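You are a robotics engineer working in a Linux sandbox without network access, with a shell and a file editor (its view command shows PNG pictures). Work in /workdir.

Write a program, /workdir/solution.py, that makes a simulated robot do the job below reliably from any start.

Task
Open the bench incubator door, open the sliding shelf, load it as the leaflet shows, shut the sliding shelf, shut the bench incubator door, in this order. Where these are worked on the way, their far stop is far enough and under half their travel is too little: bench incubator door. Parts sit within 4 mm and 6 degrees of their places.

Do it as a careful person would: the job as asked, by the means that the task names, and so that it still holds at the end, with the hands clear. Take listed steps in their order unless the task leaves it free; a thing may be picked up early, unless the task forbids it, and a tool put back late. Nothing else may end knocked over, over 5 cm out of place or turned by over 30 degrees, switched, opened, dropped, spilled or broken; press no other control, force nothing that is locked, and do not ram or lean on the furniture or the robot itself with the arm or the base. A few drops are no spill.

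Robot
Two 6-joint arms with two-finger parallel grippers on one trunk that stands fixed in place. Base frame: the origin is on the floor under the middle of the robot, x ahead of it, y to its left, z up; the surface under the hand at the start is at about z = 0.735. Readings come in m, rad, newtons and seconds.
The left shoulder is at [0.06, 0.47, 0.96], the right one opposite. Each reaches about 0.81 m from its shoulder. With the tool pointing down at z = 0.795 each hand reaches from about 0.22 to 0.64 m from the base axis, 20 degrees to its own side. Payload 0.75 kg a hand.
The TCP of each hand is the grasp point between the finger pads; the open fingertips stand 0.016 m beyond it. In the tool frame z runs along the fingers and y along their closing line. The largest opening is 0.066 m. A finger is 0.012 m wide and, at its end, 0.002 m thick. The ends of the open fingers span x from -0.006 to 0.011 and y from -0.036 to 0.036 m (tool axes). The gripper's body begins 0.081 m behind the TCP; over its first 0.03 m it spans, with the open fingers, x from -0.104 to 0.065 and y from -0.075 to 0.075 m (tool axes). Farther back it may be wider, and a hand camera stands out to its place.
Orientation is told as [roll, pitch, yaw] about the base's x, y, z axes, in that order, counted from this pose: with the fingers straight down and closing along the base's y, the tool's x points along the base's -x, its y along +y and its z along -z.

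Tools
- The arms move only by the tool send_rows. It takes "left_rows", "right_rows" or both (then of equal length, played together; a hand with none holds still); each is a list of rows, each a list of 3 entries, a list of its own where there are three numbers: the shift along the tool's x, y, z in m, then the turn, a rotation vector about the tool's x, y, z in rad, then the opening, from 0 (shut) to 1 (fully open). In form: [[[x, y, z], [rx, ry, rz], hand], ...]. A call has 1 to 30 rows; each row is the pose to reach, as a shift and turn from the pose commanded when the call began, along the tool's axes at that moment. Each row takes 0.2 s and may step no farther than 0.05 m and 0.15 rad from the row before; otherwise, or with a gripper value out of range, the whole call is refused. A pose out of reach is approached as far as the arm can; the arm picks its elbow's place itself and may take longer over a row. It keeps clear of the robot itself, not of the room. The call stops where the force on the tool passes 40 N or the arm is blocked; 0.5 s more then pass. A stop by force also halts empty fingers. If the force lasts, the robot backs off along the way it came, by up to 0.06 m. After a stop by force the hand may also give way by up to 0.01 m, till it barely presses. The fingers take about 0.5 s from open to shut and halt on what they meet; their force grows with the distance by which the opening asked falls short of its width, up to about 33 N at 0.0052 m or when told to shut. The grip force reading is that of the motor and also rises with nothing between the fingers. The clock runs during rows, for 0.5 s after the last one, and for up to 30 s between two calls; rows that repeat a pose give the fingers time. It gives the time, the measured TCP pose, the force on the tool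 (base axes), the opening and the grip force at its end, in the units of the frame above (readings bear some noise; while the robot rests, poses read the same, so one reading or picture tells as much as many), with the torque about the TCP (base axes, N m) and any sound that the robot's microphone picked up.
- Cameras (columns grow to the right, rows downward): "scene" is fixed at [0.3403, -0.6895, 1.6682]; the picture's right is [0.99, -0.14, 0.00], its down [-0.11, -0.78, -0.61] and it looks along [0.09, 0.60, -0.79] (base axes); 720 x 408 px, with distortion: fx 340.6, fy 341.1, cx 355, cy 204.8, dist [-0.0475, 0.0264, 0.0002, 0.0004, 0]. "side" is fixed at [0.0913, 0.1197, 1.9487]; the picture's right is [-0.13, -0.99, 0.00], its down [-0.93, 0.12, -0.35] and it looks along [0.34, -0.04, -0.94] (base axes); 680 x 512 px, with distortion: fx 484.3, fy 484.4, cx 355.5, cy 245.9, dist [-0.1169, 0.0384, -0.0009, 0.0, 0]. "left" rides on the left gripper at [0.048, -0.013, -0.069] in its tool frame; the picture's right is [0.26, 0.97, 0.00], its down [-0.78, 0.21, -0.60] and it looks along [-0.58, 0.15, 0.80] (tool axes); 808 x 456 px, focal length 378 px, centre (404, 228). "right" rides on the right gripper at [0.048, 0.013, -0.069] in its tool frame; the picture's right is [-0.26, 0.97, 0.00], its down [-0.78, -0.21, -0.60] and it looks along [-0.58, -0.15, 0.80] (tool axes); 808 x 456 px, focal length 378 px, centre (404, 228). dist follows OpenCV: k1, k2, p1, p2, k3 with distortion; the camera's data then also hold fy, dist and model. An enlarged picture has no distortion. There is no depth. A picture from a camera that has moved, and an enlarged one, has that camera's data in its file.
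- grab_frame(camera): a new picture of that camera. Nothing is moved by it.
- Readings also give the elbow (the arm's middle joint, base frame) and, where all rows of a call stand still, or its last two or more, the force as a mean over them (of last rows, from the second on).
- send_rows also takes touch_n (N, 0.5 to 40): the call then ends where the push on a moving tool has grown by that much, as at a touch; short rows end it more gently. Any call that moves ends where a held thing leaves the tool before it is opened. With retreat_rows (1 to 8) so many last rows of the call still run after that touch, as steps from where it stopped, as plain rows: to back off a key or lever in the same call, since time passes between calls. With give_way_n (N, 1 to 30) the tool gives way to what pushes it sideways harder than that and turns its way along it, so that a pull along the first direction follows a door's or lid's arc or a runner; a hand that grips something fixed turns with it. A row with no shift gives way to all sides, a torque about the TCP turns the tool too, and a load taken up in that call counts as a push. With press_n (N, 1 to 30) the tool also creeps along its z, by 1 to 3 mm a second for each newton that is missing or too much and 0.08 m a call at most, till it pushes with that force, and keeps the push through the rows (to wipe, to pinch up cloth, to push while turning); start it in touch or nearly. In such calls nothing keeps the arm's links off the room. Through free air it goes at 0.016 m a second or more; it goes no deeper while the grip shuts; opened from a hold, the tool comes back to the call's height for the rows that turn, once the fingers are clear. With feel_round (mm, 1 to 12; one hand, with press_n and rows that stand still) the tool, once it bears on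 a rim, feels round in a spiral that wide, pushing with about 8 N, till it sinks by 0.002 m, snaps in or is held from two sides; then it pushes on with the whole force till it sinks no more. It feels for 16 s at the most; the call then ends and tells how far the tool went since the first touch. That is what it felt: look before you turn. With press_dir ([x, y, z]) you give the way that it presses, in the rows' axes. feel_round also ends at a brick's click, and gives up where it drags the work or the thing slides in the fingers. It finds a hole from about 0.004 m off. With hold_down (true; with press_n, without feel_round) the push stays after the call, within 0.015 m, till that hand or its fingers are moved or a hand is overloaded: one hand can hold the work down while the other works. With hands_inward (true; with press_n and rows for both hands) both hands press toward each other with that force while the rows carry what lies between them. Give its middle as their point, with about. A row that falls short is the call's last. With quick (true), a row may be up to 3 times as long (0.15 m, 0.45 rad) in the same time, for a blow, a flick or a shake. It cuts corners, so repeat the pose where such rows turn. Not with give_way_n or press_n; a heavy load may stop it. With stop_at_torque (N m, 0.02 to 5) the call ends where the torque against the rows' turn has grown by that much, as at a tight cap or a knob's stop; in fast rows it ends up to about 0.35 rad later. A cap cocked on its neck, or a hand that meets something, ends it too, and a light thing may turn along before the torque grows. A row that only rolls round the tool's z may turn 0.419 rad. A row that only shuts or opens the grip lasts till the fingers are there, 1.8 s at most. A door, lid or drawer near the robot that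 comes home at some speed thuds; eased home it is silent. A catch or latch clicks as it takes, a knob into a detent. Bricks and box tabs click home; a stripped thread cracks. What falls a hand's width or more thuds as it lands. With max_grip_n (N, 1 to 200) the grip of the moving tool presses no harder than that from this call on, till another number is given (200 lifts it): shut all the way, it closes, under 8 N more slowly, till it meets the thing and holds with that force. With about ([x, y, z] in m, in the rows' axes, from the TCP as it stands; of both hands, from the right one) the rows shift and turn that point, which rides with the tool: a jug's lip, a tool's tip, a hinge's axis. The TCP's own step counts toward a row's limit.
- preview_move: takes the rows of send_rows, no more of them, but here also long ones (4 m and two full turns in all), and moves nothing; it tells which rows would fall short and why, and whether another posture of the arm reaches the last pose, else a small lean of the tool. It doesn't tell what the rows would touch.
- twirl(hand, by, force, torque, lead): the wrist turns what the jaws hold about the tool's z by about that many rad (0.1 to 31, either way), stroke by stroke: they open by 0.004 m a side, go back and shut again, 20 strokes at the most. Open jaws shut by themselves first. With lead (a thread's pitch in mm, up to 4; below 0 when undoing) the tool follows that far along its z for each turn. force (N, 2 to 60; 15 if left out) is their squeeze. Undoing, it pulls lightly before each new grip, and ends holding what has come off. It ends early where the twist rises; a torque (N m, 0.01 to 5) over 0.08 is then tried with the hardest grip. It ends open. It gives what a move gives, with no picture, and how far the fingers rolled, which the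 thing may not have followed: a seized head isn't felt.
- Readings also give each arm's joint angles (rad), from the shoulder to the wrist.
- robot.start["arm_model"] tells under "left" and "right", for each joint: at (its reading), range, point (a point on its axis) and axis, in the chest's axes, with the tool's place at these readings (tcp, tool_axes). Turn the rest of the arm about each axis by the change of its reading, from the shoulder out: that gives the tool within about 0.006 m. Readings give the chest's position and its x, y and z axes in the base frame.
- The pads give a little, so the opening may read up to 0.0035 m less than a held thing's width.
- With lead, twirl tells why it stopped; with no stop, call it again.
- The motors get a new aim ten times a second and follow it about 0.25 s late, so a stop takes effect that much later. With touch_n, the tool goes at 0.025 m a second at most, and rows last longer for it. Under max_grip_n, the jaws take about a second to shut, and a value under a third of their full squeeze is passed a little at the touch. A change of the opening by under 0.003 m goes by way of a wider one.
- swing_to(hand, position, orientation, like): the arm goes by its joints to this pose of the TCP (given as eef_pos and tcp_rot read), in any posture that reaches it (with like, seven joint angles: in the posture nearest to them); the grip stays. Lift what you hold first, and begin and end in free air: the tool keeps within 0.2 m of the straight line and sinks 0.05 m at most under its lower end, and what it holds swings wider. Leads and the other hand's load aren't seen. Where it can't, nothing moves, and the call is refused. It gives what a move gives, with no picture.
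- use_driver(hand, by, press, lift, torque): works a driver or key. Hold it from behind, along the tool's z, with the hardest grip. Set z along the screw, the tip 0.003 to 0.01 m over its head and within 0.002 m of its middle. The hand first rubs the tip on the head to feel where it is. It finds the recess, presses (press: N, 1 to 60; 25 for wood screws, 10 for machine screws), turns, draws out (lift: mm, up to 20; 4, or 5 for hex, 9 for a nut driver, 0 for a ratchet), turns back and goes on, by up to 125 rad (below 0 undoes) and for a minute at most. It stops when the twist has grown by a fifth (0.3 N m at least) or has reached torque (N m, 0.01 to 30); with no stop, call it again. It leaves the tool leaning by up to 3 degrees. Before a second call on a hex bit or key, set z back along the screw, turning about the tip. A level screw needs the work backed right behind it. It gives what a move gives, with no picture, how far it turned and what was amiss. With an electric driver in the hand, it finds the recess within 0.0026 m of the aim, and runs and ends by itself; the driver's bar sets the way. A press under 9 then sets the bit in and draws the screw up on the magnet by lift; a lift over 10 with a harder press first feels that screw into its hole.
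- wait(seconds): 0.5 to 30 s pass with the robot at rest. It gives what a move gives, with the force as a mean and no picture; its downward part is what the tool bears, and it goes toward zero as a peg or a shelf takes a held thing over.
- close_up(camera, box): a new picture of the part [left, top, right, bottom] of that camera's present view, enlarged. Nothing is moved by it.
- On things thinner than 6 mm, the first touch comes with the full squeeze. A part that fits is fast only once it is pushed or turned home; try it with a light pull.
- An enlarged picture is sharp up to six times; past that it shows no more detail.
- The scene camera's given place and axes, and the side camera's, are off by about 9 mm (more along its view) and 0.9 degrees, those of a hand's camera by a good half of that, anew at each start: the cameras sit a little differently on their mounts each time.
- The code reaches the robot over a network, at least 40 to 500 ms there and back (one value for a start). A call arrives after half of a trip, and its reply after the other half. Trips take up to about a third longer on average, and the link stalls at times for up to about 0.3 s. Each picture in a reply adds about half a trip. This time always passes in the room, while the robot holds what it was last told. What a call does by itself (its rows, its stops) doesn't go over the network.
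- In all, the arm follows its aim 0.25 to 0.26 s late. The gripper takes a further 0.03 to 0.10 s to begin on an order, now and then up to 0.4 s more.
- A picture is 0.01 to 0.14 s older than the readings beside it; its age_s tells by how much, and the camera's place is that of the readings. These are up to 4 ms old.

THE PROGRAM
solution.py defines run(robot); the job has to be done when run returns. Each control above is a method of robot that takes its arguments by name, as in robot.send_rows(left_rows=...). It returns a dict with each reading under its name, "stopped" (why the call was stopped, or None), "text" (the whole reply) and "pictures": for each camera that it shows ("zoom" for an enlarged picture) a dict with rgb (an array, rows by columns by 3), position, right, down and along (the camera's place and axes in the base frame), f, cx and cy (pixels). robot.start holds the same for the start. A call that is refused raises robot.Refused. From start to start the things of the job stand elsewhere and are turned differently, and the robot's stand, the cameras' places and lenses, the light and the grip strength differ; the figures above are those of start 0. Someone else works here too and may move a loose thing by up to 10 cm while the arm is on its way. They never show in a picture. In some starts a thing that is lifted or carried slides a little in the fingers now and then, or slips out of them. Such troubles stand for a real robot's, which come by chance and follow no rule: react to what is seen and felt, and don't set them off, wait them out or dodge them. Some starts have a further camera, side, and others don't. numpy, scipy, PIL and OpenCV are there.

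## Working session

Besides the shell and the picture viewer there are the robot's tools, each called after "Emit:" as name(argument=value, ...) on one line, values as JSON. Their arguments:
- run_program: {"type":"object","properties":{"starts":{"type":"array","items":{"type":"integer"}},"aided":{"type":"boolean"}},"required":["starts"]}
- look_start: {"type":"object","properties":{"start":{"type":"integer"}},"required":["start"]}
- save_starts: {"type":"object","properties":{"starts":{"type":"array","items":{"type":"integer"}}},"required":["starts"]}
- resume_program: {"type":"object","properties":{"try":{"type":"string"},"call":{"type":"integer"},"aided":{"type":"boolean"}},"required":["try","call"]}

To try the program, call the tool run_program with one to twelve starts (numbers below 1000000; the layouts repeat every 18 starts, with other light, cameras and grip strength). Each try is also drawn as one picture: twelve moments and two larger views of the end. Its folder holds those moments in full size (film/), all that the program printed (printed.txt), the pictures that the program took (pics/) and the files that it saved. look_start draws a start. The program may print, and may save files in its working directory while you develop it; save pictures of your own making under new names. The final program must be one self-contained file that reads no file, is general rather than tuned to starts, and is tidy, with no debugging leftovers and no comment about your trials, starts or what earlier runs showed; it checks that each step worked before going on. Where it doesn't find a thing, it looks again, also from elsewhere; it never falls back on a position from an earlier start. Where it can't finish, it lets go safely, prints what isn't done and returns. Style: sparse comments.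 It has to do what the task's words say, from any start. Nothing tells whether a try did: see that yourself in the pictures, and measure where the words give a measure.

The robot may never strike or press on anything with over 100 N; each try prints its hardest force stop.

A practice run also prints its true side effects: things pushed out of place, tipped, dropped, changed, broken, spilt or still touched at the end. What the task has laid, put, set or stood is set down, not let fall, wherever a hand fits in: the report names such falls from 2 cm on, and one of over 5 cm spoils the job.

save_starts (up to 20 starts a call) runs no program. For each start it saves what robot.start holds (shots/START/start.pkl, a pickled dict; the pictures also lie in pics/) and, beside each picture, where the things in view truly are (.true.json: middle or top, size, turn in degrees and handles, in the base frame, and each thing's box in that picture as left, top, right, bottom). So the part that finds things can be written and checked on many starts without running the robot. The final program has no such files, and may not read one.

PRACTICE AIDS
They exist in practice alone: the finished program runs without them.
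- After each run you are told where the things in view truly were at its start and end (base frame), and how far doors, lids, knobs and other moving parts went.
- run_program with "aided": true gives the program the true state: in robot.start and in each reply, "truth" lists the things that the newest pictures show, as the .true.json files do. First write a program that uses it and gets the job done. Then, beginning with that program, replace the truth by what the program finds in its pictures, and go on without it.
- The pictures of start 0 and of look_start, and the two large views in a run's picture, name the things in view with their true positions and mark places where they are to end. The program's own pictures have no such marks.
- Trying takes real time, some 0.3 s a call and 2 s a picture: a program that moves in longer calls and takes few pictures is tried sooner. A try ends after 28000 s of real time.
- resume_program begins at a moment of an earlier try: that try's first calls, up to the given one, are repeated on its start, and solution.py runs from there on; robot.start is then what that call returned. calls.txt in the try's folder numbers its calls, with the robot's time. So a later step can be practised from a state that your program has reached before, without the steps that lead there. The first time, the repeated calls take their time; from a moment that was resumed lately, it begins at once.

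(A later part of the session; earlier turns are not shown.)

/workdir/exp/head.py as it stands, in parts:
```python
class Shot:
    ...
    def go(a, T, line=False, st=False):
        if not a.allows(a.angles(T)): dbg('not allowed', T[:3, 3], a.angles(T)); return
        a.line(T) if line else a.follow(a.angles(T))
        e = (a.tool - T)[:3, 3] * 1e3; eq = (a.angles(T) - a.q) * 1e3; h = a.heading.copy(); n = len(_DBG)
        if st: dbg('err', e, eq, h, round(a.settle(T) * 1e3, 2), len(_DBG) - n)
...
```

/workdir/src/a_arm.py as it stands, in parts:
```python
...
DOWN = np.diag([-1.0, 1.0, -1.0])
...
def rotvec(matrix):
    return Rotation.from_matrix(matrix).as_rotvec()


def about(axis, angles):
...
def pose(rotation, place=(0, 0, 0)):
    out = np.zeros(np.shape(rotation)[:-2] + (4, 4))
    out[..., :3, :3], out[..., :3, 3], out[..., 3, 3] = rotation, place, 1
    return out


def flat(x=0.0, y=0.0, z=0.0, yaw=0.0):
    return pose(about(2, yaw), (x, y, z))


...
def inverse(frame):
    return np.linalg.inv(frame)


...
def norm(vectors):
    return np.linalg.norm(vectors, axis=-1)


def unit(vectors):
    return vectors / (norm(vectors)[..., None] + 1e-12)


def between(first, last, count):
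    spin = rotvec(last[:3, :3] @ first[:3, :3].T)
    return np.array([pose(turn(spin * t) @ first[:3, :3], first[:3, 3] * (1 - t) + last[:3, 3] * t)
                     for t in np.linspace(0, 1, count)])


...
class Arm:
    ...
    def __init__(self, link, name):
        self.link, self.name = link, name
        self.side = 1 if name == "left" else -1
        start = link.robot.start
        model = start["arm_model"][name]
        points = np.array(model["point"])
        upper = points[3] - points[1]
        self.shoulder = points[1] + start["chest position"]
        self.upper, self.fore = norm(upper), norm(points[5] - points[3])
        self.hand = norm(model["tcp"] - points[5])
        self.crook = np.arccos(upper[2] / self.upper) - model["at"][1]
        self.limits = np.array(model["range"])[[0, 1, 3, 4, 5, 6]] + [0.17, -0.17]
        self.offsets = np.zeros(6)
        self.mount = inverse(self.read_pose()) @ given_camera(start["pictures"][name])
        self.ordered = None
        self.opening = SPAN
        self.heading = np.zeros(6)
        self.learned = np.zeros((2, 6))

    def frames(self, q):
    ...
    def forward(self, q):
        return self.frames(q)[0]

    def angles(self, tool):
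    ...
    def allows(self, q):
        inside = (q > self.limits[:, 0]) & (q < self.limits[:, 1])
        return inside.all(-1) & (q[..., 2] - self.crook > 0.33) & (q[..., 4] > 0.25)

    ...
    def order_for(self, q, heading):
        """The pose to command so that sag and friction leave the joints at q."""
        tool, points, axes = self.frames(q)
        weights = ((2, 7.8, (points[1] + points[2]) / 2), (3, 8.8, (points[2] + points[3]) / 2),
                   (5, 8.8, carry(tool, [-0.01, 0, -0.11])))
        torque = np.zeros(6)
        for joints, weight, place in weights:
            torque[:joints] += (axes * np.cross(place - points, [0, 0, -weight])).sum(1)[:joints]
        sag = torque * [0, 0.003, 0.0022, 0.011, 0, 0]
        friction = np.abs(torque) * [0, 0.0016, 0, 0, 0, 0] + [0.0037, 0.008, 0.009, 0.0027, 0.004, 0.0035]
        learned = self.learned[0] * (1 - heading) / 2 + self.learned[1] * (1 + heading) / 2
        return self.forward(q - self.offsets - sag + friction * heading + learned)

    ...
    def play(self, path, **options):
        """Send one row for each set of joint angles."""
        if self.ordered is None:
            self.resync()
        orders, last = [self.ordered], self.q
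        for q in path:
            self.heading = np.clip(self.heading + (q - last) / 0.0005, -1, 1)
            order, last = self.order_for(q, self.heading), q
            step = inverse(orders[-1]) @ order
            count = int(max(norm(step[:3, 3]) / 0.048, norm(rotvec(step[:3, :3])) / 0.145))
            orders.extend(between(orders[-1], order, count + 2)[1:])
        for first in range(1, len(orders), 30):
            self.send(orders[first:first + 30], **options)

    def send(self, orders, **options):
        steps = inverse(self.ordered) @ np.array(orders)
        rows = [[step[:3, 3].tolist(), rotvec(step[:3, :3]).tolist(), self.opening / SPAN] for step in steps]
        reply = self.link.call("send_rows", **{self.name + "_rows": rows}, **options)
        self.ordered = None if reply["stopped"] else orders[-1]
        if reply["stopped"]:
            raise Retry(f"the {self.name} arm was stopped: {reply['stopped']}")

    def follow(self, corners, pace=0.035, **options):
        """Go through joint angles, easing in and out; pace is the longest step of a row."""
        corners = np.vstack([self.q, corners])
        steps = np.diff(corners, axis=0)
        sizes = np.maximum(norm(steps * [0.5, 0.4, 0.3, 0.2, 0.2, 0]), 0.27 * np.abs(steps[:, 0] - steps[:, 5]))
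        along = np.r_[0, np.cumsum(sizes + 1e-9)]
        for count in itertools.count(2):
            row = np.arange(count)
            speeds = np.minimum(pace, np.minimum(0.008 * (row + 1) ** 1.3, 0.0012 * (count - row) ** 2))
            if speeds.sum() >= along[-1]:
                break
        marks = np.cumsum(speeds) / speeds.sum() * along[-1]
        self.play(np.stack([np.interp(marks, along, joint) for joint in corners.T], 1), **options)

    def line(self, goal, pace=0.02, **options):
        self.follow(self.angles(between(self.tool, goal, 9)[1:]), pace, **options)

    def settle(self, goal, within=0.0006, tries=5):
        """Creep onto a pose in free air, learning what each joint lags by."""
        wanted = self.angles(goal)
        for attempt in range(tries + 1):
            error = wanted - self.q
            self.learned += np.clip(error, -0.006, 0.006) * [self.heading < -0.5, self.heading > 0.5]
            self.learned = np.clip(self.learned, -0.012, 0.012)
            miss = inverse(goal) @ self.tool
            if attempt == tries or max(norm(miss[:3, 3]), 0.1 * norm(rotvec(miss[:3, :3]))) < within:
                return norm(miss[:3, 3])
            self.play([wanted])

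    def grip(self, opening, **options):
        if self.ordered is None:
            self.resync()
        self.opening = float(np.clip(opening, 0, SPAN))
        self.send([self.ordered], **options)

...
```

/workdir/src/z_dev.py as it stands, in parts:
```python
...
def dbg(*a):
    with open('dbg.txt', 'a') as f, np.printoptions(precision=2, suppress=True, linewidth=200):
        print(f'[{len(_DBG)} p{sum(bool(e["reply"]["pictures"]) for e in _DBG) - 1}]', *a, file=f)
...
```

```bash
cd /workdir
python3 - <<'E'
s=open('src/a_arm.py').read()
a=s.index('    def settle('); b=s.index('    def grip(')
s=s[:a]+'''    def settle(self, goal, onward, within=0.0005, tries=4):
        """Repeat a short approach to a pose in free air, each joint coming from the side that suits the move to follow."""
        wanted = self.angles(goal)
        ways = np.sign(self.angles(onward) - wanted + 1e-4 * self.heading + 1e-9)
        ways[5] = -ways[0]
        along = unit((onward - goal)[:3, 3])
        for _ in range(tries):
            self.play([wanted - ways * [0.004, 0.008, 0.005, 0.005, 0.005, 0.012], wanted])
            self.trim = np.clip(self.trim + wanted - self.q, -0.02, 0.02)
            miss = (self.tool - goal)[:3, 3]
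            dbg('  settle', miss * 1e3, rotvec((inverse(goal) @ self.tool)[:3, :3]) * 1e3, ways, self.trim * 1e3)
            if norm(miss - 0.6 * along * (miss @ along)) < within:
                break
        return norm(np.cross(miss, along))

'''+s[b:]
s=s.replace("        self.learned = np.zeros((2, 6))\n","        self.trim = np.zeros(6)\n").replace("        learned = self.learned[0] * (1 - heading) / 2 + self.learned[1] * (1 + heading) / 2\n","").replace("friction * heading + learned)","friction * heading + self.trim)")
s=s.replace("orders, last = [self.ordered], self.q","orders, last = [self.ordered], self.aimed").replace("            orders.extend(between(orders[-1], order, count + 2)[1:])\n","            orders.extend(between(orders[-1], order, count + 2)[1:])\n        self.aimed = last\n")
s=s.replace("        self.heading = np.zeros(6)\n        order = self.order_for(self.q","        self.heading, self.trim, self.aimed = np.zeros(6), np.zeros(6), self.q\n        order = self.order_for(self.q")
s=s.replace("        self.trim = np.zeros(6)\n\n","        self.trim = np.zeros(6)\n        self.aimed = self.q\n\n").replace("corners = np.vstack([self.q, corners])","corners = np.vstack([self.aimed, corners])").replace("between(self.tool, goal, 9)","between(self.forward(self.aimed), goal, 9)")
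open('src/a_arm.py','w').write(s)
E
cat > exp/e7.py <<'E'
    rng = np.random.default_rng(0)
    go(L, flat(0.3, 0.4, 1.02) @ pose(DOWN)); go(R, flat(0.3, -0.4, 1.02) @ pose(DOWN))
    for a in (L, R):
        n = 0
        while n < 7:
            T = flat(rng.uniform(.27, .35), a.side * rng.uniform(-0.03, .25), rng.uniform(.9, .94), rng.uniform(-2, 2)) @ pose(about(1, rng.choice([0, 0, -.5, .3])) @ DOWN)
            if not a.allows(a.angles(T)): continue
            n += 1; a.trim[:] = 0; go(a, T); dbg('go', (a.tool - T)[:3, 3] * 1e3)
            a.settle(T, flat(z=-.01) @ T)
            out = []
            for d in (.006, .02, .05):
                a.line(flat(z=-d) @ T, 0.006); out.append((a.tool - flat(z=-d) @ T)[:3, 3] * 1e3)
            dbg('DOWN', *out)
        go(a, flat(0.3, a.side * 0.4, 1.02) @ pose(DOWN))
E
cat src/a_arm.py exp/head.py exp/e7.py src/z_dev.py > solution.py
```

```text
(no output)
```

Emit:
run_program(starts=[4], aided=true)

```text
start 4: the program ran to its end; ended at 213 s after 114 calls; force stops 0; side effects: none; picture: runs/013_start4/film.png
truly, at the start (base frame, m): bench incubator door middle [0.498, 0.061, 0.871], turned to 0.0 degrees (shut 0.0, open 150.0); sliding shelf middle [0.628, 0.047, 0.824], slid to 0.0 (shut 0.0, open 0.235); orange-capped flask middle [0.328, 0.451, 0.772], turned -90.0 degrees; blue-capped flask middle [0.324, 0.371, 0.772], turned -94.0 degrees; orange-capped flask middle [0.324, 0.285, 0.772], turned -88.0 degrees; blue-capped flask middle [0.452, 0.455, 0.772], turned -92.0 degrees; blue-capped flask middle [0.45, 0.372, 0.772], turned 99.0 degrees; orange-capped flask middle [0.449, 0.295, 0.772], turned -93.0 degrees; dish carrier middle [0.505, -0.228, 0.752], turned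 42.0 degrees; small culture dish middle [0.352, -0.025, 0.741], turned -68.0 degrees; small culture dish middle [0.411, -0.348, 0.741], turned -27.0 degrees; small culture dish middle [0.288, -0.282, 0.741], turned -40.0 degrees; small culture dish middle [0.486, -0.395, 0.741], turned 15.0 degrees; wick pan middle [0.383, 0.086, 0.747], turned -58.0 degrees; temperature logger middle [0.329, -0.396, 0.745], turned -68.0 degrees
truly, at the end (base frame, m): bench incubator door middle [0.498, 0.061, 0.871], turned to 0.0 degrees (shut 0.0, open 150.0); sliding shelf middle [0.628, 0.047, 0.824], slid to 0.0 (shut 0.0, open 0.235); orange-capped flask middle [0.328, 0.451, 0.772], turned -90.0 degrees; blue-capped flask middle [0.324, 0.371, 0.772], turned -94.0 degrees; orange-capped flask middle [0.324, 0.285, 0.772], turned -88.0 degrees; blue-capped flask middle [0.452, 0.455, 0.772], turned -92.0 degrees; blue-capped flask middle [0.45, 0.372, 0.772], turned 99.0 degrees; orange-capped flask middle [0.449, 0.295, 0.772], turned -93.0 degrees; dish carrier middle [0.505, -0.228, 0.752], turned 42.0 degrees; small culture dish middle [0.352, -0.025, 0.741], turned -68.0 degrees; small culture dish middle [0.411, -0.348, 0.741], turned -27.0 degrees; small culture dish middle [0.288, -0.282, 0.741], turned -40.0 degrees; small culture dish middle [0.486, -0.395, 0.741], turned 15.0 degrees; wick pan middle [0.383, 0.086, 0.747], turned -58.0 degrees; temperature logger middle [0.329, -0.396, 0.745], turned -68.0 degrees; light switch rocker middle [0.45, 0.695, 1.193], turned to 7.0 degrees (shut -7.0, open 7.0)
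truly, parts that move: bench incubator door turns from 0 (shut) to 150 (open) degrees: 0 at the start, 0 to 0 on the way, 0 at the end; sliding shelf slides from 0 (shut) to 235 (open) mm: 0 at the start, 0 to 0 on the way, 0 at the end; light switch rocker turns from -7 (shut) to 7 (open) degrees: 7 at the start, 7 to 7 on the way, 7 at the end
```

```bash
cd /workdir; cat runs/013_start4/dbg.txt | sed -E 's/^\[[0-9]+ p-1\]//; s/([0-9]\.[0-9])[0-9]/\1/g; s/  */ /g; s/\[ /[/g' | awk -F'[' '/settle/{print " s ["$2"["$4"["$5; next}{print}' | sed -E 's/-1\. /-/g; s/-1\.\]/-]/; s/([[ +-])1\. /\1+/g'
```

```text
 go [-1.5 -0.7 1.0]
 s [0.6 -1.0 1.4 ] [-+1. --] [0.1 1.5 2.1 -0.0 2.8 -2.7]
 s [-1.0 0.3 0.4] [-+1. --] [-0.4 1.7 3.3 5.2 -3.2 -2.4]
 s [-0.6 2.6 -2.6] [-+1. --] [-1.2 0.8 -4.3 3.1 -4.9 -5.4]
 s [-1.3 -0.0 -2.0] [-+1. --] [2.7 1.8 -13.1 -1.0 3.5 2.7]
 DOWN [-1.5 -0.9 2.0] [-0.1 -2.6 3.4 ] [0.6 -4.1 4.1]
 go [-0.1 1.1 0.4]
 s [-0.2 2.1 0.1] [+1. +---] [-3.0 7.4 -11.2 -0.1 5.8 -0.9]
 s [0.2 -0.3 -1.1] [+1. +---] [-3.7 0.6 -5.3 1.6 0.1 -5.6]
 s [-0.1 -0.9 -3.7 ] [+1. +---] [-2.3 -7.0 -6.2 2.7 5.4 0.0]
 s [-0.8 -0.4 -1.7] [+1. +---] [-0.8 -11.9 -5.1 3.8 3.2 0.5 ]
 DOWN [1.5 -0.8 2.9] [1.7 -0.5 5.2] [2.3 -0.5 6.3]
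 go [-1.1 -0.6 -0.7]
 s [-1.1 -0.9 -1.0] [-+1. +-] [4.8 -2.4 -0.9 -2.2 0.7 0.4]
 s [0.3 0.7 -1.4] [-+1. +-] [2.4 -5.6 -1.2 -1.0 1.4 2.4 ]
 s [-1.2 -0.4 -0.5] [-+1. +-] [5.9 -5.3 -4.2 -1.3 2.7 7.4]
 s [-0.4 -0.2 -0.4] [-+1. +-] [6.4 -4.9 -5.8 0.1 4.6 1.5]
 DOWN [0.5 0.1 1.9] [1.8 -1.2 3.4] [1.9 -1.2 2.4]
 go [0.6 -1.7 2.3 ]
 s [0.3 -1.3 0.6] [-+1. --] [0.1 -6.5 13.8 1.5 -8.6 1.2 ]
 s [-1.0 1.7 -6.2] [-+1. --] [1.0 -11.6 1.8 -1.0 -4.0 2.1]
 s [-0.4 0.8 -2.0] [-+1. --] [0.0 -7.9 -11.3 1.2 5.8 -1.1]
 s [1.0 -1.4 4.2] [-+1. --] [-0.3 -6.1 -0.5 1.2 1.9 -0.1]
 DOWN [-0.5 -0.5 2.2] [-0.9 -0.1 3.0] [-1.3 -0.5 4.2]
 go [0.3 0.3 -0.8]
 s [0.0 1.0 -0.8] [+1. +---] [-1.3 2.5 -7.0 0.0 5.7 0.9]
 s [-1.2 1.5 -2.5] [+1. +---] [-0.3 5.1 -20. -0.9 15.8 -1.4 ]
 s [-0.2 0.6 -1.2] [+1. +---] [-1.3 3.0 -20. 1.0 14.9 -0.6]
 s [1.3 -1.6 1.4] [+1. +---] [-1.1 -1.5 -7.2 -1.0 6.6 -2.0]
 DOWN [0.8 -1.1 1.8] [0.8 -0.6 2.3] [+-0.7 2.4]
 go [-1.2 1.0 -2.0]
 s [-0.1 -0.4 -0.4] [-+1. +-] [1.0 -1.9 1.2 -0.4 -0.7 -1.5]
 DOWN [-0.6 -0.0 0.0] [-1.3 0.7 -0.2] [-0.5 -0.0 0.0]
 go [-0.0 -0.0 -0.7]
 s [-0.9 0.7 -1.1] [+1. +---] [0.1 1.3 -6.2 1.2 4.4 2.3 ]
 s [-0.9 -0.3 0.8 ] [+1. +---] [1.9 1.7 -3.8 2.7 -0.9 1.3]
 s [0.9 -0.7 0.4] [+1. +---] [1.9 -0.0 0.2 0.9 -1.2 -2.2]
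 s [-1.9 -0.4 -1.9 ] [+1. +---] [6.9 -2.1 -3.9 0.7 2.3 11.4]
 DOWN [1.7 0.7 1.9 ] [2.7 1.9 2.5] [3.1 2.3 1.4]
 go [1.2 0.1 1.8]
 s [-1.1 -1.0 -0.1] [+1. +---] [-1.6 1.7 -3.1 -0.5 -3.3 -3.1]
 s [-0.2 0.8 1.2] [+1. +---] [-4.3 3.7 -1.7 1.1 -4.4 -1.3]
 s [0.0 0.2 0.2] [+1. +---] [-3.9 4.9 -1.8 0.2 -2.5 0.4 ]
 DOWN [0.5 0.4 -1.4] [1.0 0.3 -3.0] [0.7 0.6 -2.2]
 go [-0.2 1.4 -0.4]
 s [-0.1 0.0 -1.6] [+1. +---] [0.3 -3.6 -0.1 -1.1 1.4 -0.1]
 s [-1.4 -1.7 -1.1] [+1. +---] [-2.1 -0.2 -10.3 1.5 4.6 -3.1]
 s [1.3 1.3 2.1] [+1. +---] [-0.7 1.7 -5.2 2.8 5.1 -0.6]
 s [-0.8 0.6 0.9] [+1. +---] [-3.9 2.2 -3.0 3.4 0.9 -2.1]
 DOWN [-0.6 0.7 -0.4 ] [-0. 0.3 -1.1] [0.1 0.3 -1.9]
 go [1.2 0.4 0.6]
 s [-0.8 0.3 -2.7] [-+1. +-] [-2.4 -2.7 -4.4 1.7 5.2 -0.7 ]
 s [0.7 -0.1 -1.1] [-+1. +-] [-1.3 -4.7 -4.7 2.5 7.3 1.3 ]
 s [-1.5 -0.8 -0.8] [-+1. +-] [-2.9 -7.0 -3.7 2.4 -1.1 -6.1]
 s [1.3 1.3 2.0] [-+1. +-] [-0.2 -4.9 -0.7 -2.4 4.1 -1.7]
 DOWN [0.8 -1.2 1.8] [+-1.2 1.7] [1.2 -1.0 1.8]
 go [0.6 0.4 0.9]
 s [0.0 0.7 -0.8] [-+1. +-] [-1.1 -6.5 8.5 1.7 -7.8 -3.6]
 s [0.6 0.7 -2.8] [-+1. +-] [-0.5 -14.1 11.1 0.3 -5.4 -3.2]
 s [0.7 2.1 0.9] [-+1. +-] [-2.6 -16.7 17.3 2.8 -2.3 -8.5 ]
 s [-1.8 -1.9 -2.3 ] [-+1. +-] [-2.7 -15.3 8.5 0.5 -3.3 -3.2]
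 DOWN [-0.1 -0.9 1.5] [1.3 -0.8 4.5] [1.0 -2.2 3.7]
 go [0.1 -0.1 -0.0]
 s [0.1 -0.5 -1.1] [+1. +1. --] [0.3 -2.6 2.0 2.9 -5.3 1.0]
 s [0. 3.4 -0.7] [+1. +1. --] [-2.9 -13.4 17.1 4.2 -11.9 -5.3]
 s [1.0 1.8 -2.2] [+1. +1. --] [-1.2 -20. 20. -3.8 -5.4 4.0]
 s [-0.1 -2.8 -1.5] [+1. +1. --] [1.1 -16.9 11.6 -3.3 -6.4 3.7 ]
 DOWN [-1.5 -1.2 3.7] [-1.8 -1.0 5.1] [-1.4 -0.9 5.2 ]
 go [1.2 1.1 2.6]
 s [-0.0 -0.4 -0.5] [-+1. --] [1.3 3.0 -6.8 -2.1 7.8 2.6]
 s [-0.5 -0.2 -2.7] [-+1. --] [-1.6 -1.1 -9.9 3.1 11.3 -1.7]
 s [2.3 -1.8 -1.1 ] [-+1. --] [5.2 -6.3 -5.7 2.7 3.8 4.0]
 s [-2.2 -0.2 0.1 ] [-+1. --] [0.2 -3.4 -9.9 4.6 3.1 -2.0]
 DOWN [1.2 0.4 2.4] [2.5 2.3 3.3] [2.4 1.8 3.0]
 go [0.6 0.0 2.1]
 s [-0.3 0.5 0.0] [-+1. +-] [-0.9 -3.0 5.3 0.2 -6.0 -5.7]
 s [0.1 -0.8 -3.4] [-+1. +-] [0.0 -6.0 -1.7 -0.0 1.9 1.2]
 s [-0.1 -0.3 -1.7] [-+1. +-] [1.5 -6.0 -8.5 -4.6 9.4 7.0]
 s [-0.4 -0.9 -0.3] [-+1. +-] [0.1 -5.2 -9.9 0.5 7.2 0.3]
 DOWN [0.9 0.7 3.5] [0.9 1.1 3.1] [1.3 0.8 5.5]
 cpu 1.1468829
```

```bash
cd /workdir; cat > exp/e7.py <<'E'
    rng = np.random.default_rng(0)
    go(L, flat(0.3, 0.4, 1.02) @ pose(DOWN))
    a = R
    for T in (flat(0.35, -0.1, 0.92) @ pose(DOWN), flat(0.4, -0.1, 0.92, 0.3) @ pose(about(1, -0.6) @ DOWN)):
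        go(a, T); q0 = a.q; a.heading[:] = 0; u = a.angles(a.order_for(q0, a.heading)); a.send([a.forward(u)])
        dbg('centred', (a.q - q0) * 1e3)
        m = np.array([0, 0, 0, 1, 1, 0]) * 1e-3
        for prof in ((-15, 0), (15, 0), (-20, -10, 0), (-25, -8, -2, 0), (15, -15, 10, -10, 5, -5, 0)):
            out = []
            for k in range(6):
                d = rng.uniform(-5, 5, 6) * m
                a.send([a.forward(u + d + p * m) for p in prof]); out.append((a.q - q0 - d) * 1e3)
            out = np.array(out); P = a.forward(q0 + out / 1e3)[:, :3, 3] * 1e3
            dbg(prof, out.mean(0).round(1), out.std(0).round(1), P.std(0))
        for prof in ((10, 20, 25, 30), (15, 20, 23, 26, 29, 32, 35, 38)):
            q1 = a.q; u = a.angles(a.ordered)
            a.send([a.forward(u + p * np.array([0, 1e-3, 0, 0, 0, 0])) for p in prof]); dbg('shoulder', (a.q - q1) * 1e3)
E
cat src/a_arm.py exp/head.py exp/e7.py src/z_dev.py > solution.py
```

```text
(no output)
```

Emit:
run_program(starts=[4], aided=true)

```text
start 4: the program ran to its end; ended at 114 s after 71 calls; force stops 0; side effects: none; picture: runs/014_start4/film.png
truly, at the start (base frame, m): bench incubator door middle [0.498, 0.061, 0.871], turned to 0.0 degrees (shut 0.0, open 150.0); sliding shelf middle [0.628, 0.047, 0.824], slid to 0.0 (shut 0.0, open 0.235); orange-capped flask middle [0.328, 0.451, 0.772], turned -90.0 degrees; blue-capped flask middle [0.324, 0.371, 0.772], turned -94.0 degrees; orange-capped flask middle [0.324, 0.285, 0.772], turned -88.0 degrees; blue-capped flask middle [0.452, 0.455, 0.772], turned -92.0 degrees; blue-capped flask middle [0.45, 0.372, 0.772], turned 99.0 degrees; orange-capped flask middle [0.449, 0.295, 0.772], turned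 -93.0 degrees; dish carrier middle [0.505, -0.228, 0.752], turned 42.0 degrees; small culture dish middle [0.352, -0.025, 0.741], turned -68.0 degrees; small culture dish middle [0.411, -0.348, 0.741], turned -27.0 degrees; small culture dish middle [0.288, -0.282, 0.741], turned -40.0 degrees; small culture dish middle [0.486, -0.395, 0.741], turned 15.0 degrees; wick pan middle [0.383, 0.086, 0.747], turned -58.0 degrees; temperature logger middle [0.329, -0.396, 0.745], turned -68.0 degrees
truly, at the end (base frame, m): bench incubator door middle [0.498, 0.061, 0.871], turned to 0.0 degrees (shut 0.0, open 150.0); sliding shelf middle [0.628, 0.047, 0.824], slid to 0.0 (shut 0.0, open 0.235); orange-capped flask middle [0.328, 0.451, 0.772], turned -90.0 degrees; blue-capped flask middle [0.324, 0.371, 0.772], turned -94.0 degrees; orange-capped flask middle [0.324, 0.285, 0.772], turned -88.0 degrees; blue-capped flask middle [0.452, 0.455, 0.772], turned -92.0 degrees; blue-capped flask middle [0.45, 0.372, 0.772], turned 99.0 degrees; orange-capped flask middle [0.449, 0.295, 0.772], turned -93.0 degrees; dish carrier middle [0.505, -0.228, 0.752], turned 42.0 degrees; small culture dish middle [0.352, -0.025, 0.741], turned -68.0 degrees; small culture dish middle [0.411, -0.348, 0.741], turned -27.0 degrees; small culture dish middle [0.288, -0.282, 0.741], turned -40.0 degrees; small culture dish middle [0.486, -0.395, 0.741], turned 15.0 degrees; wick pan middle [0.383, 0.086, 0.747], turned -58.0 degrees; temperature logger middle [0.329, -0.396, 0.745], turned -68.0 degrees; light switch rocker middle [0.45, 0.695, 1.193], turned to 7.0 degrees (shut -7.0, open 7.0)
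truly, parts that move: bench incubator door turns from 0 (shut) to 150 (open) degrees: 0 at the start, 0 to 0 on the way, 0 at the end; sliding shelf slides from 0 (shut) to 235 (open) mm: 0 at the start, 0 to 0 on the way, 0 at the end; light switch rocker turns from -7 (shut) to 7 (open) degrees: 7 at the start, 7 to 7 on the way, 7 at the end
```

```bash
cd /workdir; cat runs/014_start4/dbg.txt | sed -E 's/  */ /g'
```

```text
[5 p-1] centred [ 0.22 1.27 0.34 -0.33 -4.37 2.4 ]
[11 p-1] (-15, 0) [ 0.6 0.5 0.7 -3.3 -3.6 1.3] [0.5 0.6 1.1 1.6 2. 0.9] [0.19 0.43 0.46]
[17 p-1] (15, 0) [ 1.2 -0.6 -1.3 1.3 3.9 1.3] [0.4 0.5 0.8 2.8 3.1 0.7] [0.2 0.73 0.28]
[23 p-1] (-20, -10, 0) [ 1.1 -1.6 -2.2 -6.4 -3.8 1. ] [0.4 0.4 1.7 2.7 1.9 1. ] [0.52 0.54 0.42]
[29 p-1] (-25, -8, -2, 0) [ 0.8 -2.2 -1.9 -5.1 -4.5 0.3] [0.4 0.3 0.4 1.4 2.4 0.8] [0.36 0.45 0.13]
[35 p-1] (15, -15, 10, -10, 5, -5, 0) [ 0.8 -3.1 -2.3 -2.2 -1.9 1.2] [0.4 0.3 0.9 1.6 1.6 1.2] [0.3 0.15 0.23]
[36 p-1] shoulder [ 0.64 13.29 1.1 2.06 2.49 1.02]
[37 p-1] shoulder [-0.58 39.43 -2.13 0.92 1.71 -1.37]
[39 p-1] centred [ 0.32 -0.67 2.69 -5.11 -1.57 5.04]
[45 p-1] (-15, 0) [ 0.4 -0.9 1.5 -5.8 -4.8 2.3] [0.7 0.3 0.6 2.3 3.3 3.5] [0.18 0.55 0.09]
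[51 p-1] (15, 0) [-0.7 -1.6 -1.2 4.2 5.7 -0.2] [0.9 0.4 1.9 4.2 4.3 3.4] [0.45 0.91 0.68]
[57 p-1] (-20, -10, 0) [ 0.7 -2.1 -1.6 -4.9 -4.5 1.6] [0.4 0.3 0.8 3.6 3.4 3.7] [0.42 0.48 0.22]
[63 p-1] (-25, -8, -2, 0) [ 0.7 -2.5 -2.8 -3.5 -3.5 0.5] [0.3 0.3 0.5 2.8 2.4 2.4] [0.22 0.5 0.3 ]
[69 p-1] (15, -15, 10, -10, 5, -5, 0) [ 0.1 -3.1 -3. -2.8 -1.9 -0.4] [0.2 0.4 0.7 1.9 0.7 3.1] [0.26 0.12 0.16]
[70 p-1] shoulder [-0.02 16.68 -1.33 0.17 1.38 1.73]
[71 p-1] shoulder [ 0.29 36.01 1.04 -1.98 0.71 3.8 ]
[71 p-1] cpu 0.875735994
```

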